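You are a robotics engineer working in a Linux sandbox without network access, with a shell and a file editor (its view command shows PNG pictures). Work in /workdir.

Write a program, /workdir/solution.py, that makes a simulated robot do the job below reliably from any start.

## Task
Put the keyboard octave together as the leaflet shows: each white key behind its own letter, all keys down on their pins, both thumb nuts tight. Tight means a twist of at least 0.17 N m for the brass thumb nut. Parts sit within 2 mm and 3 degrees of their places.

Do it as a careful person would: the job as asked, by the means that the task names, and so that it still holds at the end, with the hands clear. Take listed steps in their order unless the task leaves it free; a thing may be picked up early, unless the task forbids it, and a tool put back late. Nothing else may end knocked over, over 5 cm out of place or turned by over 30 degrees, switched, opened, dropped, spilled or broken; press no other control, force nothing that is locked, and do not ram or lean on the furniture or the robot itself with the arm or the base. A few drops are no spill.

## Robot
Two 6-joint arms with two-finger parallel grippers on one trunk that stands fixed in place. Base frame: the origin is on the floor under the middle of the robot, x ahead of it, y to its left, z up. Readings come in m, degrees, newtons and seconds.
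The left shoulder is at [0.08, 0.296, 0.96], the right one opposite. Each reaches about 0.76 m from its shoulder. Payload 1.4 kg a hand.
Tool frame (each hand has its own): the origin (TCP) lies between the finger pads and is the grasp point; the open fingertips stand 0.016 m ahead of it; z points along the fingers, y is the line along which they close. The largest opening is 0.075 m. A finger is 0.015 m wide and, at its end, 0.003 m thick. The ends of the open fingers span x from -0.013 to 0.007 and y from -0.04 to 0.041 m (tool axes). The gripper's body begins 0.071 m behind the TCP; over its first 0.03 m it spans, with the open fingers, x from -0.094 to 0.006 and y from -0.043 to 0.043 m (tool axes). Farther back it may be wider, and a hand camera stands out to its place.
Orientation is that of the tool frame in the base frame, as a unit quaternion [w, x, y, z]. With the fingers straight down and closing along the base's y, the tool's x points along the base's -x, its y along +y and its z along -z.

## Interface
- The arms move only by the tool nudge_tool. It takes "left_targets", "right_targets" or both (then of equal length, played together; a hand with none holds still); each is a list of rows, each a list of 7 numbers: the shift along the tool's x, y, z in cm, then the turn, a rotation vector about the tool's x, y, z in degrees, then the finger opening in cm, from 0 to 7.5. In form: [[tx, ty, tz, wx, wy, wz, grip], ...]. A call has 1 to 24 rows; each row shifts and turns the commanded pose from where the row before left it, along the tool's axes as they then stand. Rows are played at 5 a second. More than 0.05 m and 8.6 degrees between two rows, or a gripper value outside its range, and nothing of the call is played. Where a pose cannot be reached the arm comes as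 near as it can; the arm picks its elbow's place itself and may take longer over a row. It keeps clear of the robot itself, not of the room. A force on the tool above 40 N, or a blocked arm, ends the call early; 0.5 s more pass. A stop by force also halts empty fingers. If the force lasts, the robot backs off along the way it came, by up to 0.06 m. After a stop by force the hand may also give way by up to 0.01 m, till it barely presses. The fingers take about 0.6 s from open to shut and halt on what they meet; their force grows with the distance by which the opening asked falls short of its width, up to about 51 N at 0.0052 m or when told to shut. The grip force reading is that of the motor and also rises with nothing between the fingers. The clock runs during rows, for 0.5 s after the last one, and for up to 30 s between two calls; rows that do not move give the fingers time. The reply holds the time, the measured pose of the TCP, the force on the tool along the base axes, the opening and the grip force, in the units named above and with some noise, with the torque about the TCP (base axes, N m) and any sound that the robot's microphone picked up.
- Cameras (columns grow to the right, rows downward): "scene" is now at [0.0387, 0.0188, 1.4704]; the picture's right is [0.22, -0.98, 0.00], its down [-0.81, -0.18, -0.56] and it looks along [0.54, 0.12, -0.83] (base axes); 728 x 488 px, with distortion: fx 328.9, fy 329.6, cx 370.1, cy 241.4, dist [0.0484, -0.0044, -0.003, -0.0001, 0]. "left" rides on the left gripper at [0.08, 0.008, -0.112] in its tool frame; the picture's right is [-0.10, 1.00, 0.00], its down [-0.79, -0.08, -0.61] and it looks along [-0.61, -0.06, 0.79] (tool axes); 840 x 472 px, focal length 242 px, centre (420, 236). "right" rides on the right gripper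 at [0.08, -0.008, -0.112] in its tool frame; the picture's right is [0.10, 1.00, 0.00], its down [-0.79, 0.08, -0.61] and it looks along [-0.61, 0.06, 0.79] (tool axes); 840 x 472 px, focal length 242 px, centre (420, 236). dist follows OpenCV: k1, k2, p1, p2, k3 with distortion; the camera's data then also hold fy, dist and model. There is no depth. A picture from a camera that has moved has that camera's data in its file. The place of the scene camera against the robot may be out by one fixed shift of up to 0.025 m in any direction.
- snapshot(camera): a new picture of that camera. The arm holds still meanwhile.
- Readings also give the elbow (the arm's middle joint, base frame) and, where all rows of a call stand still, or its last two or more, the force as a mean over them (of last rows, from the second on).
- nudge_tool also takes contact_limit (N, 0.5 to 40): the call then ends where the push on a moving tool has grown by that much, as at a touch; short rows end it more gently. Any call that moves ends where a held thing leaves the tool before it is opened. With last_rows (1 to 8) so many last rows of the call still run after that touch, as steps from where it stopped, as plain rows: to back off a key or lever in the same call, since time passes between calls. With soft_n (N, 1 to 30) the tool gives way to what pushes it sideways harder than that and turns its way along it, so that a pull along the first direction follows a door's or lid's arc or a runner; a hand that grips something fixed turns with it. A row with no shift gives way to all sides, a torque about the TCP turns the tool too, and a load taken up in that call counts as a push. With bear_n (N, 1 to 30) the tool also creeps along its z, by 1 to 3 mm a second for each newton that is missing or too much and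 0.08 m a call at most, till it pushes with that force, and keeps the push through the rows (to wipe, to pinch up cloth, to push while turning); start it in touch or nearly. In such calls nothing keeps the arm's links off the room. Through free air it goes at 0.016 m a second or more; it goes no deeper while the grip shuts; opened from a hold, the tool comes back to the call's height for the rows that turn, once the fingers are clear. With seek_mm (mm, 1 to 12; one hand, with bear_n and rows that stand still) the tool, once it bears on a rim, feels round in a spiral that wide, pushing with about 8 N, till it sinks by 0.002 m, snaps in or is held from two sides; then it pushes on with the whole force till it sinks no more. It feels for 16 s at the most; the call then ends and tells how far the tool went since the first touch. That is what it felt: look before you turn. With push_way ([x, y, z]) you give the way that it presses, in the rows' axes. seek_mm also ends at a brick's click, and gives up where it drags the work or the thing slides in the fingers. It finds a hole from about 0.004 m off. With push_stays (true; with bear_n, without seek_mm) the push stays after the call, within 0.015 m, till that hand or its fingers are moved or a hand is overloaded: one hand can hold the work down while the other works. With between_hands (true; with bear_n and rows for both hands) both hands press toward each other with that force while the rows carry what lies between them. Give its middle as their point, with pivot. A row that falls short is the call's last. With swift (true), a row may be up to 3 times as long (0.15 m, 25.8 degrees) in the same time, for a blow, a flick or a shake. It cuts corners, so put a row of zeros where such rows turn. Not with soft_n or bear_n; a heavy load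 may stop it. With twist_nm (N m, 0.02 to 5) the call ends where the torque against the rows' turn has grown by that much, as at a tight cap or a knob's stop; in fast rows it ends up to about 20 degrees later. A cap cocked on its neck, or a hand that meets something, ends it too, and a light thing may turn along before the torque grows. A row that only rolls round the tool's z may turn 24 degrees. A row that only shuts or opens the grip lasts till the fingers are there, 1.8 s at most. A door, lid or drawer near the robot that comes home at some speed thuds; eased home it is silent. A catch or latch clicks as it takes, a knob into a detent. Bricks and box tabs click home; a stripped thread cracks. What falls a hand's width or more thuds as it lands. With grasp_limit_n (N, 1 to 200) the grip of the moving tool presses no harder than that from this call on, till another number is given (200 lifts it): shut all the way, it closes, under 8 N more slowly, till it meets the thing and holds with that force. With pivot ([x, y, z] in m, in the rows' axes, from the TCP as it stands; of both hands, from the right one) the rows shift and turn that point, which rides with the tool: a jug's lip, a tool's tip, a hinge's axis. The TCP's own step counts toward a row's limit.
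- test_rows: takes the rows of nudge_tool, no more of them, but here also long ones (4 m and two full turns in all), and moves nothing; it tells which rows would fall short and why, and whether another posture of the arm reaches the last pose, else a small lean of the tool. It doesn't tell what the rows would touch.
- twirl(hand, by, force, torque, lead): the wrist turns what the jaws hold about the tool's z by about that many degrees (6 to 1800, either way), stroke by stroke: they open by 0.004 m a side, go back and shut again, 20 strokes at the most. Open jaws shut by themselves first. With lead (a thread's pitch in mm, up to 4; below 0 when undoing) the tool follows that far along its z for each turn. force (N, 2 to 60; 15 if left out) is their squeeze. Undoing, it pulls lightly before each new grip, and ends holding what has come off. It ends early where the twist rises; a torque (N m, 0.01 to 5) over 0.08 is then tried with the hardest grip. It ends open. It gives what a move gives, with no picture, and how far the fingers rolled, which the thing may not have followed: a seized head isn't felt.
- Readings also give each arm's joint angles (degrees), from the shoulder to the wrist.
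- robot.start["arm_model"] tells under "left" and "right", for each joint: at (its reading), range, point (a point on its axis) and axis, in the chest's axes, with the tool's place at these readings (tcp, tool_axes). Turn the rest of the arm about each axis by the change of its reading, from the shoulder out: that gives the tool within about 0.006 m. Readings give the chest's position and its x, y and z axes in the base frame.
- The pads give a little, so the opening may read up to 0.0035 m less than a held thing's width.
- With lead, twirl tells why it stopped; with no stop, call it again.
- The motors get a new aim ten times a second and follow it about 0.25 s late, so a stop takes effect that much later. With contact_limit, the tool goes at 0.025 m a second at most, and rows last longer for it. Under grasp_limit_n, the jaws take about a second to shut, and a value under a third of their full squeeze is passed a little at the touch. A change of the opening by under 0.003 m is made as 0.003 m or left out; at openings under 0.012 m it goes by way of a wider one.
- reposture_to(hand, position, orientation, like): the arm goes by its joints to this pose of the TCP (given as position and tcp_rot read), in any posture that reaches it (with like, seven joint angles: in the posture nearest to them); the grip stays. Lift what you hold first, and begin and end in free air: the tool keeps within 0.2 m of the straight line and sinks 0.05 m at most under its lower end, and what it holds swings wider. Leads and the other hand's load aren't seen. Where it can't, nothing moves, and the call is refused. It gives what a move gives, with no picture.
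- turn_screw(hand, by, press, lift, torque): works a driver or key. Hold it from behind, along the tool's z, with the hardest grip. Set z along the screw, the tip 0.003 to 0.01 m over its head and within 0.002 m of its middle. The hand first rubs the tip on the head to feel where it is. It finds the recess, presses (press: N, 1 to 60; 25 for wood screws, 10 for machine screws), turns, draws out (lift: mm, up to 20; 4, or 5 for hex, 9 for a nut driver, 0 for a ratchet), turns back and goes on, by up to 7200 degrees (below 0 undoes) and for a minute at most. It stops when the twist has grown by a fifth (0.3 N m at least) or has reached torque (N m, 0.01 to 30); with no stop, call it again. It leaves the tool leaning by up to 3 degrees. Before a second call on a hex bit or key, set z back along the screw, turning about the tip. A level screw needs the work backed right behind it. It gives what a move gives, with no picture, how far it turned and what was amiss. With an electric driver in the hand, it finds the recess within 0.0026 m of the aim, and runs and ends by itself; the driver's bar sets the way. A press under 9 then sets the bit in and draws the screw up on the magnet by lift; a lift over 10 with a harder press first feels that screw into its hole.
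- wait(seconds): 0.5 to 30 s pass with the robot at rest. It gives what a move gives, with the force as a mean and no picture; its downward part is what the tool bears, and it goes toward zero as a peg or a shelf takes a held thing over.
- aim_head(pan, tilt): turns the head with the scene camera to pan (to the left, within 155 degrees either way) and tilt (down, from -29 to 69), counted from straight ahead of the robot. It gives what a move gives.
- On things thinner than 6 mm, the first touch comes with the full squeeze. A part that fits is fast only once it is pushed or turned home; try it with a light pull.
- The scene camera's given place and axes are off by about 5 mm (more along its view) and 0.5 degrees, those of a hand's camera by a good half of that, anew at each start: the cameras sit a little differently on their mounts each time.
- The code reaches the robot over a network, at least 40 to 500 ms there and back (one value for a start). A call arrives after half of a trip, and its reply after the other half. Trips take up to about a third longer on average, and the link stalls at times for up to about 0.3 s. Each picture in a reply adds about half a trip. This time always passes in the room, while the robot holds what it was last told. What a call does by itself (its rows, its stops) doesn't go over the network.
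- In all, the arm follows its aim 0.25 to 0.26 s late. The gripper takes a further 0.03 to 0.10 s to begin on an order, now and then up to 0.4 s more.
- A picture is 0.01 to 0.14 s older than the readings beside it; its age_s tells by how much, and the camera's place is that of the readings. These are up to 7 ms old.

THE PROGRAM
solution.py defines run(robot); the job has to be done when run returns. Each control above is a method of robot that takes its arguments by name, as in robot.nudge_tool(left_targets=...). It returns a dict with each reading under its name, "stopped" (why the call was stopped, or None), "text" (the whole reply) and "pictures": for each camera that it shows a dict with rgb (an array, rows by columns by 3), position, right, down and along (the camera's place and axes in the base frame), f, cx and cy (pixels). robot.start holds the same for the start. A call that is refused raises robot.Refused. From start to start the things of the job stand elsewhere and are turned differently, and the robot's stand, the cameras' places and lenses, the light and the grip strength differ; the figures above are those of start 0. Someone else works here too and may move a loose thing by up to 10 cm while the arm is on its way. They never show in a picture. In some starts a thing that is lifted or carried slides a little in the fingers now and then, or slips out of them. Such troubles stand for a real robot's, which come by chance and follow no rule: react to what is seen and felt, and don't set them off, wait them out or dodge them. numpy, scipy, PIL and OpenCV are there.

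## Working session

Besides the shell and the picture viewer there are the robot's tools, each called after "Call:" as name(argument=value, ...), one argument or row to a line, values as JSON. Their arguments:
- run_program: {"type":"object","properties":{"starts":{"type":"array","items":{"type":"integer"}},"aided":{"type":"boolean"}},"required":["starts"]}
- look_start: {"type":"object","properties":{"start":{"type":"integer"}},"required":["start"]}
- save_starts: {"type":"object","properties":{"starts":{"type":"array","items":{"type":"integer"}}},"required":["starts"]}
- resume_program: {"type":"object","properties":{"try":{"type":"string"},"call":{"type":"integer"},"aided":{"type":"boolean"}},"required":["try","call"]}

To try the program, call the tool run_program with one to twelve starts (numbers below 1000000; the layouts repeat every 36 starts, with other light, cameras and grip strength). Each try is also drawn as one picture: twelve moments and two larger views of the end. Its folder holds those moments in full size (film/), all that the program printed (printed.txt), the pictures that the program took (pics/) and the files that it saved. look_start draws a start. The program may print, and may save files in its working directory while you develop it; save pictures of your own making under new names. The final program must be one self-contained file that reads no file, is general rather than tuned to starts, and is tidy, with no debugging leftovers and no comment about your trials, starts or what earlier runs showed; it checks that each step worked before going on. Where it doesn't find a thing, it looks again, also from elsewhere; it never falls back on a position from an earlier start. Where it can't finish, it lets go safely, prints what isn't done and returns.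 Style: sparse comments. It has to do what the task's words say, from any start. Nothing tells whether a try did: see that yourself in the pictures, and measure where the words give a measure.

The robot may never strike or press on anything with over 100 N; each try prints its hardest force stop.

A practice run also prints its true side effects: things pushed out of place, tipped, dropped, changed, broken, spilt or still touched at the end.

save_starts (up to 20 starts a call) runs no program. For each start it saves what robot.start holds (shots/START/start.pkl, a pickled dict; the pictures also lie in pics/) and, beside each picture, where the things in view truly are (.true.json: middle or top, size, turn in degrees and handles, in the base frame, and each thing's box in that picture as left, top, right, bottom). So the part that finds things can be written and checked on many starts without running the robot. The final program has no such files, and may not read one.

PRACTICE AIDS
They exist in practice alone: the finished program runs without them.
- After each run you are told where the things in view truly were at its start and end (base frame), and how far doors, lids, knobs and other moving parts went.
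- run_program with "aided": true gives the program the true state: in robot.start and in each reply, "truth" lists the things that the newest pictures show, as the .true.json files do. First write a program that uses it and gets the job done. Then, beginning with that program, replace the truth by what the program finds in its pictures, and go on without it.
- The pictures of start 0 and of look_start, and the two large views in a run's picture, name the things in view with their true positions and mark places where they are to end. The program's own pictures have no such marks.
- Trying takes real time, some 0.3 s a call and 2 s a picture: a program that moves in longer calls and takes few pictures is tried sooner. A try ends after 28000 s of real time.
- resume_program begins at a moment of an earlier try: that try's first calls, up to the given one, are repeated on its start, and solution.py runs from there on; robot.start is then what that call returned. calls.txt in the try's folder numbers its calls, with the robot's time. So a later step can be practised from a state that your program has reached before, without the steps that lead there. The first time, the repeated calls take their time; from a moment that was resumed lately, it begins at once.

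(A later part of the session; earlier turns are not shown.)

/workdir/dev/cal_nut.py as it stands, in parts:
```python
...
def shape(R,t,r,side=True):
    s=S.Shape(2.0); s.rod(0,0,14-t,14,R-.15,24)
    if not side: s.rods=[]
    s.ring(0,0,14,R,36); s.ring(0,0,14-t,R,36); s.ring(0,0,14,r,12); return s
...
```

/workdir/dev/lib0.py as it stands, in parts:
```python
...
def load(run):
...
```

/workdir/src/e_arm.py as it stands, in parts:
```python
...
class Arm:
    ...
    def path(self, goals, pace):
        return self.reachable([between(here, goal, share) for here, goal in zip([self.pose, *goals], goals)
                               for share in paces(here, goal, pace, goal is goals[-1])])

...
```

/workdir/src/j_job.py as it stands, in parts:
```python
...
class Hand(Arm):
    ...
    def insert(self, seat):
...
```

Call:
run_program(
  starts=[83,87,88,93,58,59,60,61,62,63,64,65],
)

```text
start 83: the program ran to its end; ended at 2008 s after 1202 calls; force stops 1, the hardest at 40 N; side effects: none; picture: runs/038_start83/film.png
truly, at the start (base frame, m): red dot key middle [0.463, 0.198, 0.748], turned -96.0 degrees; orange dot key middle [0.667, 0.264, 0.748], turned -83.0 degrees; yellow dot key middle [0.516, 0.321, 0.748], turned -95.0 degrees; green dot key middle [0.483, 0.15, 0.748], turned -91.0 degrees; teal dot key middle [0.677, 0.203, 0.748], turned -90.0 degrees; blue dot key middle [0.661, 0.133, 0.748], turned -102.0 degrees; purple dot key middle [0.46, 0.252, 0.748], turned -94.0 degrees; black key middle [0.459, -0.198, 0.754], turned -89.0 degrees; black key middle [0.458, -0.23, 0.754], turned -88.0 degrees; black key middle [0.461, -0.28, 0.754], turned -87.0 degrees; black key middle [0.571, -0.314, 0.754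], turned -92.0 degrees; black key middle [0.489, -0.399, 0.754], turned -98.0 degrees; cheek block middle [0.617, -0.19, 0.751], turned -90.0 degrees; cheek block middle [0.667, -0.25, 0.751], turned -94.0 degrees; stop rail middle [0.423, -0.052, 0.746], turned -99.0 degrees; brass thumb nut middle [0.548, -0.255, 0.747], turned -107.0 degrees
truly, at the end (base frame, m): red dot key middle [0.464, 0.044, 0.773], turned -91.0 degrees; orange dot key middle [0.463, 0.021, 0.773], turned -91.0 degrees; yellow dot key middle [0.463, -0.002, 0.773], turned -91.0 degrees; green dot key middle [0.463, -0.026, 0.773], turned -91.0 degrees; teal dot key middle [0.463, -0.05, 0.773], turned -91.0 degrees; blue dot key middle [0.462, -0.073, 0.773], turned -90.0 degrees; purple dot key middle [0.462, -0.096, 0.773], turned -91.0 degrees; black key middle [0.486, 0.006, 0.779], turned -90.0 degrees; black key middle [0.487, 0.036, 0.779], turned -91.0 degrees; black key middle [0.487, -0.035, 0.779], turned -91.0 degrees; black key middle [0.485, -0.088, 0.779], turned -91.0 degrees; black key middle [0.486, -0.061, 0.779], turned -90.0 degrees; cheek block middle [0.47, 0.071, 0.772], turned -91.0 degrees; cheek block middle [0.466, -0.123, 0.772], turned -91.0 degrees; stop rail middle [0.527, -0.026, 0.788], turned -91.0 degrees; brass thumb nut middle [0.529, 0.071, 0.801], turned -102.0 degrees
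Looking again: the right arm stopped (stopped in row 1 (right hand): the force on the tool passed its limit at 40 N (the readings are from after the stop); the commanded pose is now the measured one).
Looking again: the thumb nut is not between the fingers.
DONE real 3704

start 87: the program ran to its end; ended at 922 s after 533 calls; force stops 0; side effects: key cheek0 is still touched; picture: runs/038_start87/film.png
truly, at the start (base frame, m): red dot key middle [0.458, 0.301, 0.748], turned -87.0 degrees; orange dot key middle [0.715, 0.352, 0.748], turned -86.0 degrees; yellow dot key middle [0.502, 0.403, 0.748], turned -79.0 degrees; green dot key middle [0.47, 0.235, 0.748], turned -85.0 degrees; teal dot key middle [0.652, 0.302, 0.748], turned -92.0 degrees; blue dot key middle [0.651, 0.231, 0.748], turned -100.0 degrees; purple dot key middle [0.48, 0.346, 0.748], turned -90.0 degrees; black key middle [0.491, -0.104, 0.754], turned -85.0 degrees; black key middle [0.478, -0.146, 0.754], turned -85.0 degrees; black key middle [0.477, -0.192, 0.754], turned -92.0 degrees; black key middle [0.469, -0.232, 0.754], turned -85.0 degrees; black key middle [0.486, -0.27, 0.754], turned -84.0 degrees; cheek block middle [0.558, -0.327, 0.751], turned -91.0 degrees; cheek block middle [0.639, -0.107, 0.751], turned -102.0 degrees; stop rail middle [0.417, 0.038, 0.746], turned -98.0 degrees; brass thumb nut middle [0.586, -0.23, 0.747], turned -53.0 degrees
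truly, at the end (base frame, m): red dot key middle [0.474, 0.139, 0.773], turned -92.0 degrees; orange dot key middle [0.473, 0.116, 0.773], turned -92.0 degrees; yellow dot key middle [0.472, 0.093, 0.773], turned -92.0 degrees; green dot key middle [0.472, 0.069, 0.773], turned -92.0 degrees; teal dot key middle [0.471, 0.045, 0.773], turned -92.0 degrees; blue dot key middle [0.47, 0.022, 0.773], turned -92.0 degrees; purple dot key middle [0.469, -0.001, 0.773], turned -92.0 degrees; black key middle [0.498, 0.13, 0.779], turned -92.0 degrees; black key middle [0.495, 0.059, 0.779], turned -92.0 degrees; black key middle [0.494, 0.033, 0.779], turned -92.0 degrees; black key middle [0.497, 0.101, 0.779], turned -92.0 degrees; black key middle [0.493, 0.007, 0.779], turned -92.0 degrees; cheek block middle [0.112, 0.571, 1.0], turned -13.0 degrees; cheek block middle [0.639, -0.107, 0.751], turned -102.0 degrees; stop rail middle [0.39, -0.178, 0.746], turned -91.0 degrees; brass thumb nut middle [0.586, -0.23, 0.747], turned -53.0 degrees
Looking again: the key B is not where it was.
Looking again: the cheek block sits badly in the fingers.
Looking again: the left arm can't reach its goal.
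Looking again: the left arm can't reach its goal.
Looking again: the left arm can't reach its goal.
Looking again: the left arm can't reach its goal.
Looking again: the left arm can't reach its goal.
Looking again: the left arm can't reach its goal.
Looking again: the left arm can't reach its goal.
GAVE UP at 12 the left arm can't reach its goal

start 88: the program did not end by itself; ended at 53 s after 17 calls; force stops 0; side effects: none; picture: runs/038_start88/film.png
truly, at the start (base frame, m): red dot key middle [0.47, 0.296, 0.748], turned -87.0 degrees; orange dot key middle [0.671, 0.391, 0.748], turned -111.0 degrees; yellow dot key middle [0.496, 0.409, 0.748], turned -88.0 degrees; green dot key middle [0.473, 0.245, 0.748], turned -93.0 degrees; teal dot key middle [0.65, 0.289, 0.748], turned -93.0 degrees; blue dot key middle [0.652, 0.239, 0.748], turned -92.0 degrees; purple dot key middle [0.459, 0.353, 0.748], turned -83.0 degrees; black key middle [0.435, -0.102, 0.754], turned -85.0 degrees; black key middle [0.502, -0.146, 0.754], turned -90.0 degrees; black key middle [0.463, -0.187, 0.754], turned -90.0 degrees; black key middle [0.443, -0.225, 0.754], turned -86.0 degrees; black key middle [0.511, -0.311, 0.754], turned -104.0 degrees; cheek block middle [0.705, -0.253, 0.751], turned 10.0 degrees; cheek block middle [0.638, -0.091, 0.751], turned -89.0 degrees; stop rail middle [0.429, 0.041, 0.746], turned 118.0 degrees; brass thumb nut middle [0.563, -0.217, 0.747], turned -74.0 degrees
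truly, at the end (base frame, m): red dot key middle [0.47, 0.296, 0.748], turned -87.0 degrees; green dot key middle [0.473, 0.245, 0.748], turned -93.0 degrees; teal dot key middle [0.65, 0.289, 0.748], turned -93.0 degrees; blue dot key middle [0.652, 0.239, 0.748], turned -92.0 degrees; black key middle [0.435, -0.102, 0.754], turned -85.0 degrees; black key middle [0.502, -0.146, 0.754], turned -90.0 degrees; black key middle [0.463, -0.187, 0.754], turned -90.0 degrees; black key middle [0.443, -0.225, 0.754], turned -86.0 degrees; black key middle [0.511, -0.311, 0.754], turned -104.0 degrees; cheek block middle [0.705, -0.253, 0.751], turned 10.0 degrees; cheek block middle [0.638, -0.091, 0.751], turned -89.0 degrees; stop rail middle [0.429, 0.041, 0.746], turned 118.0 degrees; brass thumb nut middle [0.563, -0.217, 0.747], turned -74.0 degrees; brass thumb nut middle [0.63, -0.24, 0.747], turned 154.0 degrees; key frame middle [0.6, 0.07, 0.773], turned -90.0 degrees; octave leaflet middle [0.853, 0.086, 0.873], turned -90.0 degrees

start 93: the program ran to its end; ended at 2048 s after 1116 calls; force stops 0; side effects: none; picture: runs/038_start93/film.png
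truly, at the start (base frame, m): red dot key middle [0.477, 0.285, 0.748], turned -92.0 degrees; orange dot key middle [0.743, 0.356, 0.748], turned -109.0 degrees; yellow dot key middle [0.51, 0.396, 0.748], turned -85.0 degrees; green dot key middle [0.484, 0.221, 0.748], turned -86.0 degrees; teal dot key middle [0.662, 0.293, 0.748], turned -90.0 degrees; blue dot key middle [0.662, 0.221, 0.748], turned -90.0 degrees; purple dot key middle [0.454, 0.336, 0.748], turned -93.0 degrees; black key middle [0.472, -0.096, 0.754], turned -88.0 degrees; black key middle [0.462, -0.148, 0.754], turned -96.0 degrees; black key middle [0.453, -0.191, 0.754], turned -90.0 degrees; black key middle [0.461, -0.224, 0.754], turned -90.0 degrees; black key middle [0.596, -0.338, 0.754], turned -113.0 degrees; cheek block middle [0.449, 0.087, 0.751], turned 15.0 degrees; cheek block middle [0.661, -0.137, 0.751], turned 37.0 degrees; stop rail middle [0.38, -0.015, 0.746], turned 94.0 degrees; brass thumb nut middle [0.574, -0.186, 0.747], turned -80.0 degrees
truly, at the end (base frame, m): red dot key middle [0.47, 0.138, 0.773], turned -97.0 degrees; orange dot key middle [0.467, 0.115, 0.773], turned -97.0 degrees; yellow dot key middle [0.465, 0.092, 0.773], turned -97.0 degrees; green dot key middle [0.462, 0.068, 0.773], turned -97.0 degrees; teal dot key middle [0.459, 0.045, 0.773], turned -97.0 degrees; blue dot key middle [0.456, 0.022, 0.773], turned -97.0 degrees; purple dot key middle [0.454, -0.001, 0.773], turned -97.0 degrees; black key middle [0.481, 0.031, 0.779], turned -97.0 degrees; black key middle [0.493, 0.127, 0.779], turned -97.0 degrees; black key middle [0.489, 0.097, 0.779], turned -97.0 degrees; black key middle [0.485, 0.057, 0.779], turned -97.0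 degrees; black key middle [0.478, 0.005, 0.779], turned -97.0 degrees; cheek block middle [0.478, 0.164, 0.772], turned 83.0 degrees; cheek block middle [0.455, -0.029, 0.772], turned 83.0 degrees; stop rail middle [0.526, 0.061, 0.788], turned 83.0 degrees; brass thumb nut middle [0.538, 0.158, 0.801], turned -31.0 degrees
Looking again: the key A sits badly in the fingers.
Looking again: the right arm stopped (stopped in row 8 (right hand): the held thing left the tool; the commanded pose is now the measured one).
Looking again: the thumb nut is beside its stud.
DONE real 3237

start 58: the program ran to its end; ended at 1934 s after 961 calls; force stops 0; side effects: none; picture: runs/038_start58/film.png
truly, at the start (base frame, m): red dot key middle [0.352, 0.143, 0.748], turned -89.0 degrees; orange dot key middle [0.649, 0.21, 0.748], turned -75.0 degrees; yellow dot key middle [0.408, 0.26, 0.748], turned -85.0 degrees; green dot key middle [0.393, 0.092, 0.748], turned -92.0 degrees; teal dot key middle [0.55, 0.144, 0.748], turned -94.0 degrees; blue dot key middle [0.564, 0.078, 0.748], turned -104.0 degrees; purple dot key middle [0.385, 0.199, 0.748], turned -91.0 degrees; black key middle [0.39, -0.236, 0.754], turned -95.0 degrees; black key middle [0.336, -0.29, 0.754], turned -104.0 degrees; black key middle [0.34, -0.338, 0.754], turned -93.0 degrees; black key middle [0.483, -0.433, 0.754], turned -77.0 degrees; black key middle [0.339, -0.389, 0.754], turned -70.0 degrees; cheek block middle [0.64, -0.212, 0.751], turned -2.0 degrees; cheek block middle [0.518, -0.312, 0.751], turned -84.0 degrees; stop rail middle [0.321, -0.077, 0.746], turned -93.0 degrees; brass thumb nut middle [0.564, -0.254, 0.747], turned -112.0 degrees
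truly, at the end (base frame, m): red dot key middle [0.449, -0.011, 0.773], turned -89.0 degrees; orange dot key middle [0.45, -0.035, 0.773], turned -89.0 degrees; yellow dot key middle [0.45, -0.058, 0.773], turned -89.0 degrees; green dot key middle [0.45, -0.082, 0.773], turned -89.0 degrees; teal dot key middle [0.45, -0.105, 0.773], turned -89.0 degrees; blue dot key middle [0.451, -0.129, 0.773], turned -90.0 degrees; purple dot key middle [0.451, -0.152, 0.773], turned -89.0 degrees; black key middle [0.474, -0.116, 0.779], turned -89.0 degrees; black key middle [0.473, -0.02, 0.779], turned -88.0 degrees; black key middle [0.474, -0.09, 0.779], turned -89.0 degrees; black key middle [0.475, -0.143, 0.779], turned -90.0 degrees; black key middle [0.474, -0.049, 0.779], turned -89.0 degrees; cheek block middle [0.456, -0.179, 0.772], turned -89.0 degrees; cheek block middle [0.453, 0.015, 0.772], turned -89.0 degrees; stop rail middle [0.514, -0.08, 0.788], turned -89.0 degrees; brass thumb nut middle [0.516, -0.178, 0.801], turned -108.0 degrees
Looking again: the thumb nut is not where it was.
DONE real 2821

start 59: the program ran to its end; ended at 2124 s after 1074 calls; force stops 0; side effects: none; picture: runs/038_start59/film.png
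truly, at the start (base frame, m): red dot key middle [0.436, 0.199, 0.748], turned -89.0 degrees; orange dot key middle [0.605, 0.24, 0.748], turned -94.0 degrees; yellow dot key middle [0.513, 0.304, 0.748], turned -74.0 degrees; green dot key middle [0.417, 0.141, 0.748], turned -95.0 degrees; teal dot key middle [0.612, 0.193, 0.748], turned -90.0 degrees; blue dot key middle [0.614, 0.147, 0.748], turned -96.0 degrees; purple dot key middle [0.43, 0.246, 0.748], turned -90.0 degrees; black key middle [0.384, -0.198, 0.754], turned -90.0 degrees; black key middle [0.461, -0.239, 0.754], turned -93.0 degrees; black key middle [0.417, -0.292, 0.754], turned -92.0 degrees; black key middle [0.424, -0.328, 0.754], turned -96.0 degrees; black key middle [0.487, -0.421, 0.754], turned -65.0 degrees; cheek block middle [0.672, -0.398, 0.751], turned -8.0 degrees; cheek block middle [0.586, -0.197, 0.751], turned -86.0 degrees; stop rail middle [0.384, -0.06, 0.746], turned -79.0 degrees; brass thumb nut middle [0.579, -0.282, 0.747], turned -118.0 degrees
truly, at the end (base frame, m): red dot key middle [0.465, 0.039, 0.773], turned -89.0 degrees; orange dot key middle [0.465, 0.014, 0.773], turned -88.0 degrees; yellow dot key middle [0.465, -0.009, 0.773], turned -89.0 degrees; green dot key middle [0.466, -0.032, 0.773], turned -89.0 degrees; teal dot key middle [0.466, -0.056, 0.773], turned -89.0 degrees; blue dot key middle [0.467, -0.079, 0.773], turned -89.0 degrees; purple dot key middle [0.467, -0.103, 0.773], turned -88.0 degrees; black key middle [0.488, 0.03, 0.779], turned -88.0 degrees; black key middle [0.491, -0.067, 0.779], turned -89.0 degrees; black key middle [0.489, 0.001, 0.779], turned -89.0 degrees; black key middle [0.49, -0.04, 0.779], turned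 -89.0 degrees; black key middle [0.491, -0.093, 0.779], turned -89.0 degrees; cheek block middle [0.473, -0.13, 0.772], turned 92.0 degrees; cheek block middle [0.468, 0.065, 0.772], turned -89.0 degrees; stop rail middle [0.531, -0.031, 0.788], turned -89.0 degrees; brass thumb nut middle [0.533, -0.128, 0.801], turned -113.0 degrees
DONE real 3007

start 60: the program ran to its end; ended at 1832 s after 918 calls; force stops 0; side effects: none; picture: runs/038_start60/film.png
truly, at the start (base frame, m): red dot key middle [0.331, 0.295, 0.748], turned -96.0 degrees; orange dot key middle [0.508, 0.37, 0.748], turned -88.0 degrees; yellow dot key middle [0.332, 0.396, 0.748], turned -81.0 degrees; green dot key middle [0.321, 0.22, 0.748], turned -83.0 degrees; teal dot key middle [0.517, 0.28, 0.748], turned -94.0 degrees; blue dot key middle [0.508, 0.217, 0.748], turned -86.0 degrees; purple dot key middle [0.33, 0.346, 0.748], turned -90.0 degrees; black key middle [0.359, -0.102, 0.754], turned -95.0 degrees; black key middle [0.31, -0.14, 0.754], turned -86.0 degrees; black key middle [0.327, -0.184, 0.754], turned -86.0 degrees; black key middle [0.315, -0.23, 0.754], turned -92.0 degrees; black key middle [0.33, -0.315, 0.754], turned -58.0 degrees; cheek block middle [0.481, -0.147, 0.751], turned -95.0 degrees; cheek block middle [0.54, -0.33, 0.751], turned -97.0 degrees; stop rail middle [0.312, 0.048, 0.746], turned -90.0 degrees; brass thumb nut middle [0.411, -0.201, 0.747], turned 131.0 degrees
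truly, at the end (base frame, m): red dot key middle [0.46, 0.14, 0.773], turned -91.0 degrees; orange dot key middle [0.46, 0.116, 0.773], turned -91.0 degrees; yellow dot key middle [0.459, 0.093, 0.773], turned -91.0 degrees; green dot key middle [0.459, 0.069, 0.773], turned -91.0 degrees; teal dot key middle [0.458, 0.045, 0.773], turned -91.0 degrees; blue dot key middle [0.458, 0.022, 0.773], turned -91.0 degrees; purple dot key middle [0.457, -0.001, 0.773], turned -91.0 degrees; black key middle [0.481, 0.007, 0.779], turned -91.0 degrees; black key middle [0.484, 0.131, 0.779], turned -91.0 degrees; black key middle [0.483, 0.1, 0.779], turned -91.0 degrees; black key middle [0.481, 0.034, 0.779], turned -91.0 degrees; black key middle [0.482, 0.06, 0.779], turned -92.0 degrees; cheek block middle [0.465, 0.166, 0.772], turned -91.0 degrees; cheek block middle [0.461, -0.028, 0.772], turned -91.0 degrees; stop rail middle [0.523, 0.067, 0.788], turned -92.0 degrees; brass thumb nut middle [0.526, 0.165, 0.801], turned 151.0 degrees
Looking again: the thumb nut is not between the fingers.
DONE real 2773

start 61: the program ran to its end; ended at 1930 s after 1017 calls; force stops 1, the hardest at 40 N; side effects: none; picture: runs/038_start61/film.png
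truly, at the start (base frame, m): red dot key middle [0.31, 0.2, 0.748], turned -84.0 degrees; orange dot key middle [0.508, 0.296, 0.748], turned -109.0 degrees; yellow dot key middle [0.305, 0.307, 0.748], turned -93.0 degrees; green dot key middle [0.325, 0.137, 0.748], turned -87.0 degrees; teal dot key middle [0.499, 0.201, 0.748], turned -94.0 degrees; blue dot key middle [0.499, 0.147, 0.748], turned -88.0 degrees; purple dot key middle [0.33, 0.246, 0.748], turned -90.0 degrees; black key middle [0.289, -0.183, 0.754], turned -110.0 degrees; black key middle [0.291, -0.236, 0.754], turned 91.0 degrees; black key middle [0.348, -0.278, 0.754], turned -103.0 degrees; black key middle [0.331, -0.323, 0.754], turned -89.0 degrees; black key middle [0.359, -0.4, 0.754], turned -91.0 degrees; cheek block middle [0.667, -0.363, 0.751], turned -50.0 degrees; cheek block middle [0.508, -0.225, 0.751], turned -68.0 degrees; stop rail middle [0.25, -0.029, 0.746], turned -89.0 degrees; brass thumb nut middle [0.445, -0.328, 0.747], turned -102.0 degrees
truly, at the end (base frame, m): red dot key middle [0.46, 0.041, 0.773], turned -90.0 degrees; orange dot key middle [0.46, 0.017, 0.773], turned -90.0 degrees; yellow dot key middle [0.46, -0.006, 0.773], turned -90.0 degrees; green dot key middle [0.46, -0.03, 0.773], turned -90.0 degrees; teal dot key middle [0.46, -0.053, 0.773], turned -90.0 degrees; blue dot key middle [0.461, -0.077, 0.773], turned -90.0 degrees; purple dot key middle [0.461, -0.1, 0.773], turned -90.0 degrees; black key middle [0.484, 0.002, 0.779], turned -90.0 degrees; black key middle [0.484, -0.091, 0.779], turned -90.0 degrees; black key middle [0.484, -0.039, 0.779], turned -90.0 degrees; black key middle [0.484, 0.032, 0.779], turned -89.0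 degrees; black key middle [0.484, -0.065, 0.779], turned -90.0 degrees; cheek block middle [0.465, -0.127, 0.772], turned -90.0 degrees; cheek block middle [0.465, 0.068, 0.772], turned -90.0 degrees; stop rail middle [0.524, -0.029, 0.788], turned -90.0 degrees; brass thumb nut middle [0.525, 0.068, 0.801], turned -29.0 degrees
Looking again: the left arm stopped (out of reach).
Looking again: the right arm stopped (stopped in row 1 (right hand): the force on the tool passed its limit at 40 N (the readings are from after the stop); the commanded pose is now the measured one).
Looking again: the cheek block sits badly in the fingers.
DONE real 2892

start 62: the program ran to its end; ended at 2006 s after 978 calls; force stops 0; side effects: none; picture: runs/038_start62/film.png
truly, at the start (base frame, m): red dot key middle [0.408, 0.19, 0.748], turned -95.0 degrees; orange dot key middle [0.64, 0.238, 0.748], turned 88.0 degrees; yellow dot key middle [0.495, 0.305, 0.748], turned -90.0 degrees; green dot key middle [0.443, 0.135, 0.748], turned -94.0 degrees; teal dot key middle [0.599, 0.19, 0.748], turned -92.0 degrees; blue dot key middle [0.615, 0.123, 0.748], turned -82.0 degrees; purple dot key middle [0.418, 0.255, 0.748], turned -88.0 degrees; black key middle [0.394, -0.189, 0.754], turned -116.0 degrees; black key middle [0.391, -0.244, 0.754], turned -83.0 degrees; black key middle [0.432, -0.282, 0.754], turned -89.0 degrees; black key middle [0.392, -0.323, 0.754], turned -78.0 degrees; black key middle [0.421, -0.407, 0.754], turned -62.0 degrees; cheek block middle [0.6, -0.193, 0.751], turned 106.0 degrees; cheek block middle [0.609, -0.267, 0.751], turned -99.0 degrees; stop rail middle [0.373, -0.01, 0.746], turned -106.0 degrees;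 brass thumb nut middle [0.505, -0.337, 0.747], turned -55.0 degrees
truly, at the end (base frame, m): red dot key middle [0.469, 0.037, 0.773], turned -90.0 degrees; orange dot key middle [0.468, 0.013, 0.773], turned -90.0 degrees; yellow dot key middle [0.469, -0.01, 0.773], turned -90.0 degrees; green dot key middle [0.469, -0.034, 0.773], turned -90.0 degrees; teal dot key middle [0.469, -0.057, 0.773], turned -90.0 degrees; blue dot key middle [0.469, -0.08, 0.773], turned -90.0 degrees; purple dot key middle [0.469, -0.104, 0.773], turned -90.0 degrees; black key middle [0.493, -0.042, 0.779], turned -90.0 degrees; black key middle [0.493, 0.028, 0.779], turned -89.0 degrees; black key middle [0.493, -0.095, 0.779], turned -90.0 degrees; black key middle [0.493, -0.001, 0.779], turned -90.0 degrees; black key middle [0.493, -0.069, 0.779], turned -90.0 degrees; cheek block middle [0.473, 0.064, 0.772], turned 90.0 degrees; cheek block middle [0.474, -0.131, 0.772], turned -90.0 degrees; stop rail middle [0.534, -0.033, 0.788], turned -90.0 degrees; brass thumb nut middle [0.534, 0.064, 0.801], turned -53.0 degrees
Looking again: the key D has another key's dot.
Looking again: the key D has another key's dot.
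Looking again: the key D has another key's dot.
Looking again: the key D has another key's dot.
Looking again: the key D has another key's dot.
Looking again: the key D has another key's dot.
DONE real 2844

start 63: the program ran to its end; ended at 600 s after 287 calls; force stops 0; side effects: key g is still touched; picture: runs/038_start63/film.png
truly, at the start (base frame, m): red dot key middle [0.467, 0.195, 0.748], turned -93.0 degrees; orange dot key middle [0.703, 0.26, 0.748], turned -105.0 degrees; yellow dot key middle [0.519, 0.31, 0.748], turned -84.0 degrees; green dot key middle [0.473, 0.138, 0.748], turned -94.0 degrees; teal dot key middle [0.681, 0.193, 0.748], turned -90.0 degrees; blue dot key middle [0.646, 0.135, 0.748], turned -101.0 degrees; purple dot key middle [0.458, 0.248, 0.748], turned -96.0 degrees; black key middle [0.543, -0.195, 0.754], turned -95.0 degrees; black key middle [0.47, -0.242, 0.754], turned -80.0 degrees; black key middle [0.475, -0.292, 0.754], turned -93.0 degrees; black key middle [0.461, -0.324, 0.754], turned -90.0 degrees; black key middle [0.439, -0.378, 0.754], turned -96.0 degrees; cheek block middle [0.73, -0.145, 0.751], turned 173.0 degrees; cheek block middle [0.639, -0.434, 0.751], turned -89.0 degrees; stop rail middle [0.454, -0.046, 0.746], turned -74.0 degrees; brass thumb nut middle [0.596, -0.351, 0.747], turned -75.0 degrees
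truly, at the end (base frame, m): red dot key middle [0.46, 0.032, 0.773], turned -88.0 degrees; orange dot key middle [0.461, 0.009, 0.773], turned -87.0 degrees; yellow dot key middle [0.463, -0.015, 0.773], turned -87.0 degrees; green dot key middle [0.463, -0.038, 0.773], turned -87.0 degrees; teal dot key middle [0.112, 0.564, 0.997], turned -14.0 degrees; blue dot key middle [0.646, 0.135, 0.748], turned -101.0 degrees; purple dot key middle [0.458, 0.248, 0.748], turned -96.0 degrees; black key middle [0.543, -0.195, 0.754], turned -95.0 degrees; black key middle [0.47, -0.242, 0.754], turned -80.0 degrees; black key middle [0.475, -0.292, 0.754], turned -93.0 degrees; black key middle [0.461, -0.324, 0.754], turned -90.0 degrees; black key middle [0.439, -0.378, 0.754], turned -96.0 degrees; cheek block middle [0.73, -0.145, 0.751], turned 173.0 degrees; cheek block middle [0.639, -0.434, 0.751], turned -89.0 degrees; stop rail middle [0.556, -0.344, 0.746], turned -120.0 degrees; brass thumb nut middle [0.596, -0.351, 0.747], turned -75.0 degrees
Looking again: the key G sits badly in the fingers.
Looking again: the left arm can't reach its goal.
Looking again: the left arm can't reach its goal.
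Looking again: the left arm can't reach its goal.
Looking again: the left arm can't reach its goal.
Looking again: the left arm can't reach its goal.
Looking again: the left arm can't reach its goal.
Looking again: the left arm can't reach its goal.
GAVE UP at 4 the left arm can't reach its goal

start 64: the program ran to its end; ended at 1611 s after 857 calls; force stops 0; side effects: none; picture: runs/038_start64/film.png
truly, at the start (base frame, m): red dot key middle [0.353, 0.253, 0.748], turned -92.0 degrees; orange dot key middle [0.562, 0.296, 0.748], turned -90.0 degrees; yellow dot key middle [0.516, 0.349, 0.748], turned -81.0 degrees; green dot key middle [0.362, 0.187, 0.748], turned -83.0 degrees; teal dot key middle [0.565, 0.248, 0.748], turned -89.0 degrees; blue dot key middle [0.575, 0.187, 0.748], turned -83.0 degrees; purple dot key middle [0.386, 0.293, 0.748], turned -90.0 degrees; black key middle [0.373, -0.138, 0.754], turned -84.0 degrees; black key middle [0.332, -0.196, 0.754], turned -90.0 degrees; black key middle [0.367, -0.235, 0.754], turned -95.0 degrees; black key middle [0.346, -0.275, 0.754], turned -88.0 degrees; black key middle [0.37, -0.353, 0.754], turned -115.0 degrees; cheek block middle [0.633, -0.023, 0.751], turned -5.0 degrees; cheek block middle [0.535, -0.212, 0.751], turned -81.0 degrees; stop rail middle [0.375, 0.017, 0.746], turned -89.0 degrees; brass thumb nut middle [0.608, -0.283, 0.747], turned -95.0 degrees
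truly, at the end (base frame, m): red dot key middle [0.449, 0.092, 0.773], turned -91.0 degrees; orange dot key middle [0.448, 0.068, 0.773], turned -91.0 degrees; yellow dot key middle [0.448, 0.045, 0.773], turned -91.0 degrees; green dot key middle [0.447, 0.021, 0.773], turned -91.0 degrees; teal dot key middle [0.446, -0.002, 0.773], turned -91.0 degrees; blue dot key middle [0.446, -0.025, 0.773], turned -92.0 degrees; purple dot key middle [0.446, -0.049, 0.773], turned -91.0 degrees; black key middle [0.47, -0.04, 0.779], turned -91.0 degrees; black key middle [0.473, 0.082, 0.779], turned -91.0 degrees; black key middle [0.471, 0.012, 0.779], turned -91.0 degrees; black key middle [0.472, 0.053, 0.779], turned -91.0 degrees; black key middle [0.47, -0.014, 0.779], turned -91.0 degrees; cheek block middle [0.449, -0.076, 0.772], turned -91.0 degrees; cheek block middle [0.454, 0.119, 0.772], turned -92.0 degrees; stop rail middle [0.512, 0.02, 0.788], turned -91.0 degrees; brass thumb nut middle [0.51, -0.077, 0.801], turned -95.0 degrees
DONE real 2364

start 65: the program ran to its end; ended at 1885 s after 1024 calls; force stops 0; side effects: none; picture: runs/038_start65/film.png
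truly, at the start (base frame, m): red dot key middle [0.409, 0.144, 0.748], turned -99.0 degrees; orange dot key middle [0.71, 0.218, 0.748], turned 86.0 degrees; yellow dot key middle [0.405, 0.235, 0.748], turned -90.0 degrees; green dot key middle [0.43, 0.09, 0.748], turned -90.0 degrees; teal dot key middle [0.612, 0.143, 0.748], turned -90.0 degrees; blue dot key middle [0.601, 0.094, 0.748], turned -90.0 degrees; purple dot key middle [0.43, 0.196, 0.748], turned -90.0 degrees; black key middle [0.41, -0.225, 0.754], turned -98.0 degrees; black key middle [0.46, -0.276, 0.754], turned -91.0 degrees; black key middle [0.431, -0.331, 0.754], turned -74.0 degrees; black key middle [0.427, -0.384, 0.754], turned -93.0 degrees; black key middle [0.387, -0.429, 0.754], turned -81.0 degrees; cheek block middle [0.602, -0.251, 0.751], turned -90.0 degrees; cheek block middle [0.584, -0.326, 0.751], turned -80.0 degrees; stop rail middle [0.409, -0.061, 0.746], turned -96.0 degrees; brass thumb nut middle [0.636, -0.402, 0.747], turned -95.0 degrees
truly, at the end (base frame, m): red dot key middle [0.456, -0.011, 0.773], turned -89.0 degrees; orange dot key middle [0.457, -0.035, 0.773], turned -89.0 degrees; yellow dot key middle [0.458, -0.059, 0.773], turned -89.0 degrees; green dot key middle [0.458, -0.082, 0.773], turned -89.0 degrees; teal dot key middle [0.459, -0.106, 0.773], turned -89.0 degrees; blue dot key middle [0.46, -0.129, 0.773], turned -89.0 degrees; purple dot key middle [0.46, -0.153, 0.773], turned -89.0 degrees; black key middle [0.481, -0.049, 0.779], turned -88.0 degrees; black key middle [0.483, -0.143, 0.779], turned -89.0 degrees; black key middle [0.483, -0.117, 0.779], turned -89.0 degrees; black key middle [0.482, -0.09, 0.779], turned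 -89.0 degrees; black key middle [0.48, -0.02, 0.779], turned -89.0 degrees; cheek block middle [0.465, -0.18, 0.772], turned -89.0 degrees; cheek block middle [0.461, 0.016, 0.772], turned -89.0 degrees; stop rail middle [0.523, -0.081, 0.788], turned -88.0 degrees; brass thumb nut middle [0.525, -0.178, 0.801], turned -70.0 degrees
Looking again: the key D has another key's dot.
Looking again: the stop rail doesn't go down.
DONE real 2917
```

```bash
cd /workdir; ls runs/038_start88 runs/038_start88/pics | head -40; cat runs/038_start88/printed.txt; tail -5 runs/038_start88/calls.txt; find runs/038_start88 -name trace.txt | xargs tail -5 | cut -c1-300; for s in 87 63; do echo == $s; f=$(find runs/038_start$s -name trace.txt); n=$(grep -n "sits badly" $f | head -1 | cut -d: -f1); sed -n "$((n-6)),$((n+12))p" $f | cut -c1-220; done
```

```text
runs/038_start88:
calls.txt
film
film.png
log.pkl
pics
printed.txt
solution.py
trace.txt

runs/038_start88/pics:
000_left.json
000_left.png
000_right.json
000_right.png
000_scene.json
000_scene.png
006_scene.json
006_scene.png
009_left.json
009_left.png
011_left.json
011_left.png
014_left.json
014_left.png
016_left.json
016_left.png
019_left.json
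019_left.png
021_left.json
021_left.png
13 45.2 s snapshot
14 48.6 s nudge_tool
15 48.8 s snapshot
16 52.8 s nudge_tool
17 53.1 s snapshot
   5   11  survey= frame [610.88  67.64   0.1 ] 0.90 A(662,238,-1)0.00 F(482,243,-3)0.00 B(468,352,6)0.00 C(479,294,2)0.00 D(681,390,-20)0.00 G(660,287,-2)0.00 E(506,408,2)0.00 black(445,-105,5)0.44 black(474,-189,0)0.44 black(512,-148,0)0.41 black(453,-228,3)0.38 black(521,-313,-13)0.36 rail(439,38
== 87
 499  853     take_bearings= [0. 0. 0.] 0.96/129
 501  858    touch_down= [ 0.64 -0.37  0.96 -0.08 -0.01 -0.07] in hand [-1.3   0.04 -0.44  0.    0.84 -0.07] 0.96
 504  862  carry= None real 985
 504  862  carry cheek(484,-152,-60)0.00 left cost 1.6 tilt 36 at [-30.   0.  14.] -> None
 509  878    locate= 0.85/169 fix [ 1.23 10.76 -2.44] yaw -60.5
 511  881    locate= 0.92/114 fix [ 1.84 11.62 -2.61] yaw -60.5
 521  894   pick RAISED Mislaid('the cheek block sits badly in the fingers')
 521  894  carry RAISED Mislaid('the cheek block sits badly in the fingers')
 522  898   set_down left
 522  898    touch_down cheek [ 513.78 -205.25  740.18   -0.24   -0.06  -60.51]
 522  898    touch_down RAISED Trouble("the left arm can't reach its goal")
 522  898   set_down RAISED Trouble("the left arm can't reach its goal")
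 522  898  withdraw RAISED Trouble("the left arm can't reach its goal")
 523  899   set_down left
 523  899    touch_down cheek [ 513.78 -205.25  740.18   -0.24   -0.06  -60.51]
 523  899    touch_down RAISED Trouble("the left arm can't reach its goal")
 523  899   set_down RAISED Trouble("the left arm can't reach its goal")
 523  899  withdraw RAISED Trouble("the left arm can't reach its goal")
 524  901   set_down left
== 63
 261  541   sight=  fr 0.89
 261  541  inspect= [-0.02 -0.05  0.02  0.04 -0.02 -0.12] 1.00
 261  541  checkpoint 261 13
 261  541  carry G(691,176,0)0.00 left cost 2.5 tilt 42 at [-20.   0.   4.] -> None
 263  546    locate= 1.00/139 fix [-1.66 -2.82 -0.17] yaw -0.5
 265  549    locate= 0.81/97 fix [-3.38 -1.48 -3.19] yaw -0.7
 275  567   pick RAISED Mislaid('the key G sits badly in the fingers')
 275  567  carry RAISED Mislaid('the key G sits badly in the fingers')
 276  572   set_down left
 276  572    touch_down G [740.67 177.51 740.14   0.12  -0.16  -0.67]
 276  572    touch_down RAISED Trouble("the left arm can't reach its goal")
 276  572   set_down RAISED Trouble("the left arm can't reach its goal")
 276  572  withdraw RAISED Trouble("the left arm can't reach its goal")
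 277  574   set_down left
 277  574    touch_down G [740.67 177.51 740.14   0.12  -0.16  -0.67]
 277  574    touch_down RAISED Trouble("the left arm can't reach its goal")
 277  574   set_down RAISED Trouble("the left arm can't reach its goal")
 277  574  withdraw RAISED Trouble("the left arm can't reach its goal")
 278  576   set_down left
```

```bash
cd /workdir && for s in 93 61; do echo == $s; f=runs/038_start$s/trace.txt; n=$(grep -n "sits badly" $f | head -1 | cut -d: -f1); sed -n "$((n-3)),$((n+8))p" $f | cut -c1-170; done; grep -c "sits badly" runs/03[0-5]*/trace.txt | grep -v ":0"; ls runs/038_start87/d05[0-2]* runs/038_start63/d02[67]*; python - <<'E'
import cv2,numpy as np,glob
fs=['runs/038_start87/d0511_locate.jpg','runs/038_start87/d0521_pickX.jpg','runs/038_start63/d0265_locate.jpg','runs/038_start63/d0275_pickX.jpg']
ims=[cv2.imread(f) for f in fs]
ims=[cv2.resize(i,None,fx=min(700/i.shape[1],500/i.shape[0]),fy=min(700/i.shape[1],500/i.shape[0])) for i in ims]
out=np.zeros((1000,1400,3),np.uint8)
for k,i in enumerate(ims): out[k//2*500:k//2*500+i.shape[0],k%2*700:k%2*700+i.shape[1]]=i
cv2.imwrite('/tmp/a.png',out)
E
```

```text
== 93
 294  509  carry A(685,232,-1)0.00 left cost 1.4 tilt 36 at [-21.   0.   4.] -> None
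 296  513    locate= 1.00/126 fix [-4.34 -3.52 -1.14] yaw -0.1
 298  515    locate= 1.00/94 fix [-4.56 -3.72 -0.58] yaw -0.0
 308  529   pick RAISED Mislaid('the key A sits badly in the fingers')
 308  529  carry RAISED Mislaid('the key A sits badly in the fingers')
 309  532   set_down left
 309  532    touch_down A [734.63 231.28 740.44  -0.11  -0.51  -0.01]
 311  534     take_bearings 
 311  534     take_bearings= [0. 0. 0.] 0.99/91
 313  539    touch_down= [ 0.96 -1.43 -0.2  -0.13 -0.25 -0.14] in hand [-3.94  0.06 -8.91 -0.03  0.28  0.49] 0.99
 319  552  survey= frame [484.41  85.17  -1.36] 0.88 A(686,231,-1)0.00 B(476,348,-2)0.00 black(495,-84,2)0.46 black(476,-180,0)0.46 black(486,-137,-5)0.45 black(620,-328,
 319  552  carry A(686,231,-1)0.00 left cost 1.6 tilt 42 at [-20.   0.   4.] -> None
== 61
 607 1046  carry cheek(655,-347,40)0.36 right cost 3.8 tilt 42 at [-43.   0.  14.] -> None
 610 1055    locate= 0.96/138 fix [-1.39 -0.75 -1.79] yaw 40.4
 612 1057    locate= 0.98/149 fix [-1.25 -0.87 -2.2 ] yaw 40.4
 622 1072   pick RAISED Mislaid('the cheek block sits badly in the fingers')
 622 1072  carry RAISED Mislaid('the cheek block sits badly in the fingers')
 623 1076   set_down right
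 623 1076    touch_down cheek [ 701.59 -308.14  740.09   -0.06   -0.11   40.42]
 625 1077     take_bearings 
 625 1077     take_bearings= [0. 0. 0.] 0.96/121
 627 1082    touch_down= [ 0.77 -1.06  4.29 -0.22 -0.23  0.07] in hand [ 0.29  0.07 12.42 -0.07 -1.89  0.19] 0.96
 633 1096  survey= frame [435.46 -16.36   0.66] 0.91 rail(234,-17,91)0.48 cheek(658,-347,41)0.37 nut(432,-313,0)0.53 nut(531,-308,0)0.48 missing []
 633 1096  carry cheek(658,-347,41)0.37 right cost 6.6 tilt 42 at [-75.   0.   9.] -> [276.  50. 105.]
runs/031_start16/trace.txt:2
runs/031_start18/trace.txt:4
runs/032_start18/trace.txt:2
runs/032_start20/trace.txt:5
runs/038_start63/d0261_inspect.jpg
runs/038_start63/d0261_sight.jpg
runs/038_start63/d0263_locate.jpg
runs/038_start63/d0265_locate.jpg
runs/038_start63/d0275_pickX.jpg
runs/038_start87/d0509_locate.jpg
runs/038_start87/d0511_locate.jpg
runs/038_start87/d0521_pickX.jpg
```

View /tmp/a.png

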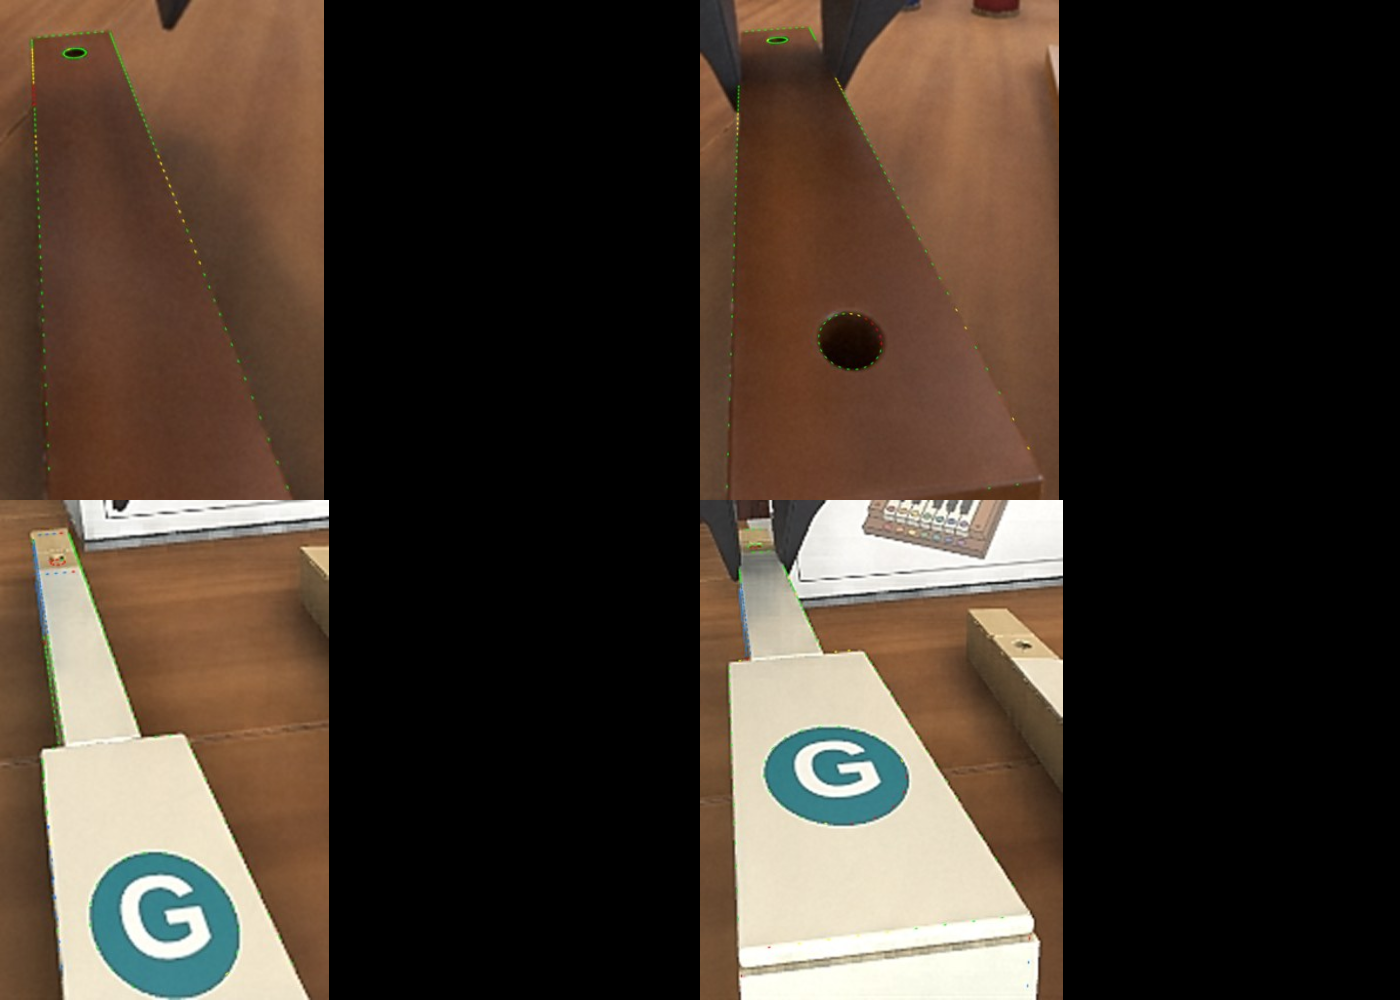

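```bash
cd /workdir && cat > /tmp/st.py <<'E'
import sys; sys.path.insert(0,'/workdir/dev')
from lib0 import load
import numpy as np
np.set_printoptions(suppress=True,precision=1,linewidth=200)
def show(run,hand,a,b):
    L=load('/workdir/runs/'+run); print('==',run)
    for i in range(a,b+1):
        name,kw,r=L[i]
        if name=='snapshot': print(i,'snap'); continue
        rows=kw.get(hand+'_targets',[])
        print(i,name[:5],len(rows),np.array(r[hand+'_position'])*1000,np.array(r[hand+'_joint angles']),np.array(r[hand+'_force']),'%.1f'%(r[hand+'_opening']*1000),r.get('stopped') or '')
if __name__=='__main__':
    a=sys.argv[1:]
    for k in range(0,len(a),4): show(a[k],a[k+1],int(a[k+2]),int(a[k+3]))
E
python /tmp/st.py 038_start87 left 510 520 038_start63 left 264 274 038_start93 left 297 307 038_start61 right 611 621; cat src/d_kin.py
```

```text
== 038_start87


# ---------------------------------------------------------------- arms

JOINTS = [0, 1, 3, 4, 5, 6]
STRETCHED = 18.0


def grip_axes(yaw=0.0, tilt=0.0):
    """Fingers down, leaning forward by tilt, with the camera behind them."""
    return turn(z=yaw) @ turn(y=180.0 - tilt)


def read_pose(position, quaternion):
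    return pose(np.array(position) * 1000, Rotation.from_quat(np.roll(quaternion, -1)).as_matrix())


def camera_pose(picture):
    axes = Rotation.from_matrix(np.array([picture["right"], picture["down"], picture["along"]]).T)
    return pose(np.array(picture["position"]) * 1000, axes.as_matrix())


class Chain:
    """The kinematics of one arm. Joint angles are in degrees."""

    def __init__(self, model, chest):
        self.at, self.range = np.array(model["at"])[JOINTS], np.array(model["range"])[JOINTS]
        self.points = apply(chest, np.array(model["point"])[JOINTS] * 1000)
        self.axes = unit(np.array(model["axis"], float)[JOINTS]) @ chest[:3, :3].T
        self.tool = chest @ pose(np.array(model["tcp"]) * 1000,
                                 Rotation.from_matrix(np.array(model["tool_axes"]).T).as_matrix())
        self.points[4] += self.axes[4] * ((self.points[5] - self.points[4]) @ self.axes[4])

    def links(self, q):
        """The tool's pose, with the point and the axis of each joint."""
        t, points, axes = np.eye(4), np.empty((6, 3)), np.empty((6, 3))
        for i, angle in enumerate(np.radians(q - self.at)):
            points[i], axes[i] = t[:3, :3] @ self.points[i] + t[:3, 3], t[:3, :3] @ self.axes[i]
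            r = rot(self.axes[i] * angle)
            t = t @ pose(self.points[i] - r @ self.points[i], r)
        return t @ self.tool, points, axes

    def forward(self, q):
        return self.links(q)[0]

    def rates(self, q, point=None):
        """Shift of a point on the tool and turn of the tool, both per degree of each joint."""
        t, points, axes = self.links(q)
        arms = (t[:3, 3] if point is None else point) - points
        return np.vstack([np.cross(axes, arms).T, axes.T]) * np.pi / 180

    def guess(self, goals):
        """Joint angles for many poses in closed form, with the elbow up. They are nan out of reach."""
        home, base = self.points, self.points[0]
        way = (goals @ np.r_[apply(inv(self.tool), home[4]), 1])[:, :3] - base
        radial, home_radial = unit(way * [1, 1, 0]), unit((home[4] - base) * [1, 1, 0])
        flat = lambda v, r: (v * r).sum(-1) + 1j * v[..., 2]
        about = lambda i, angles: Rotation.from_rotvec(np.outer(np.nan_to_num(angles), self.axes[i])).as_matrix()
        upper, fore = flat(home[2] - home[1], home_radial), flat(home[3] - home[2], home_radial)
        pitch = np.exp(1j * np.angle(flat(goals[:, :3, 2], radial) / flat(self.tool[:3, 2], home_radial)))
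        span = flat(way, radial) - flat(home[1] - base, home_radial) - flat(home[4] - home[3], home_radial) * pitch
        cosine = (abs(span) ** 2 + abs(upper) ** 2 - abs(fore) ** 2) / (2 * abs(span) * abs(upper))
        lifted = span / abs(span) * abs(upper) * np.exp(1j * np.arccos(np.clip(cosine, -1, 1)))
        q = np.zeros((len(goals), 6))
        q[:, 0] = np.arctan2(np.cross(home_radial, radial) @ self.axes[0], radial @ home_radial)
        q[:, 1:4] = -np.diff(np.angle([1 + 0 * span, lifted / upper, (span - lifted) / fore, pitch]), axis=0).T
        left = (about(0, q[:, 0]) @ about(1, q[:, 1:4].sum(1))).transpose(0, 2, 1) @ goals[:, :3, :3]
        for i, column in ((4, 2), (5, 0)):
            have, want = np.cross(self.axes[i], self.tool[:3, column]), np.cross(self.axes[i], left[:, :, column])
            q[:, i] = np.arctan2(np.cross(have, want) @ self.axes[i], want @ have)
            left = about(i, -q[:, i]) @ left
        q = np.degrees(q) + self.at
        q[:, 3::2] = wrap(q[:, 3::2])
        return np.where(np.abs(cosine[:, None]) < 1, q, np.nan)

    def solve(self, goal, start=None):
        """Joint angles for a pose, or None."""
        q = self.guess(goal[None])[0] if start is None else np.array(start, float)
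        for _ in range(0 if np.isnan(q[0]) else 25):
            t = self.forward(q)
            miss = np.r_[goal[:3, 3] - t[:3, 3], cv2.Rodrigues(goal[:3, :3] @ t[:3, :3].T)[0][:, 0] * 200]
            if np.abs(miss).max() < 0.005:
                return q
            jac = self.rates(q) * np.array([1, 1, 1, 200, 200, 200])[:, None]
            step = np.linalg.solve(jac.T @ jac + 1e-3 * np.eye(6), jac.T @ miss)
            q = q + step * min(1.0, 20 / np.abs(step).max())
        return None

    def slack(self, q):
        """Degrees that are left to the nearest end of a joint's range, or to the stretched elbow."""
        return np.nan_to_num(np.minimum(np.minimum(q - self.range[:, 0], self.range[:, 1] - q).min(-1),
                                        (q[..., 2] - STRETCHED) / 1.5), nan=-1.0)Traceback (most recent call last):
  File "/tmp/st.py", line 14, in <module>
    for k in range(0,len(a),4): show(a[k],a[k+1],int(a[k+2]),int(a[k+3]))
                                ~~~~^^^^^^^^^^^^^^^^^^^^^^^^^^^^^^^^^^^^^
  File "/tmp/st.py", line 8, in show
    name,kw,r=L[i]
    ^^^^^^^^^
ValueError: too many values to unpack (expected 3)
```

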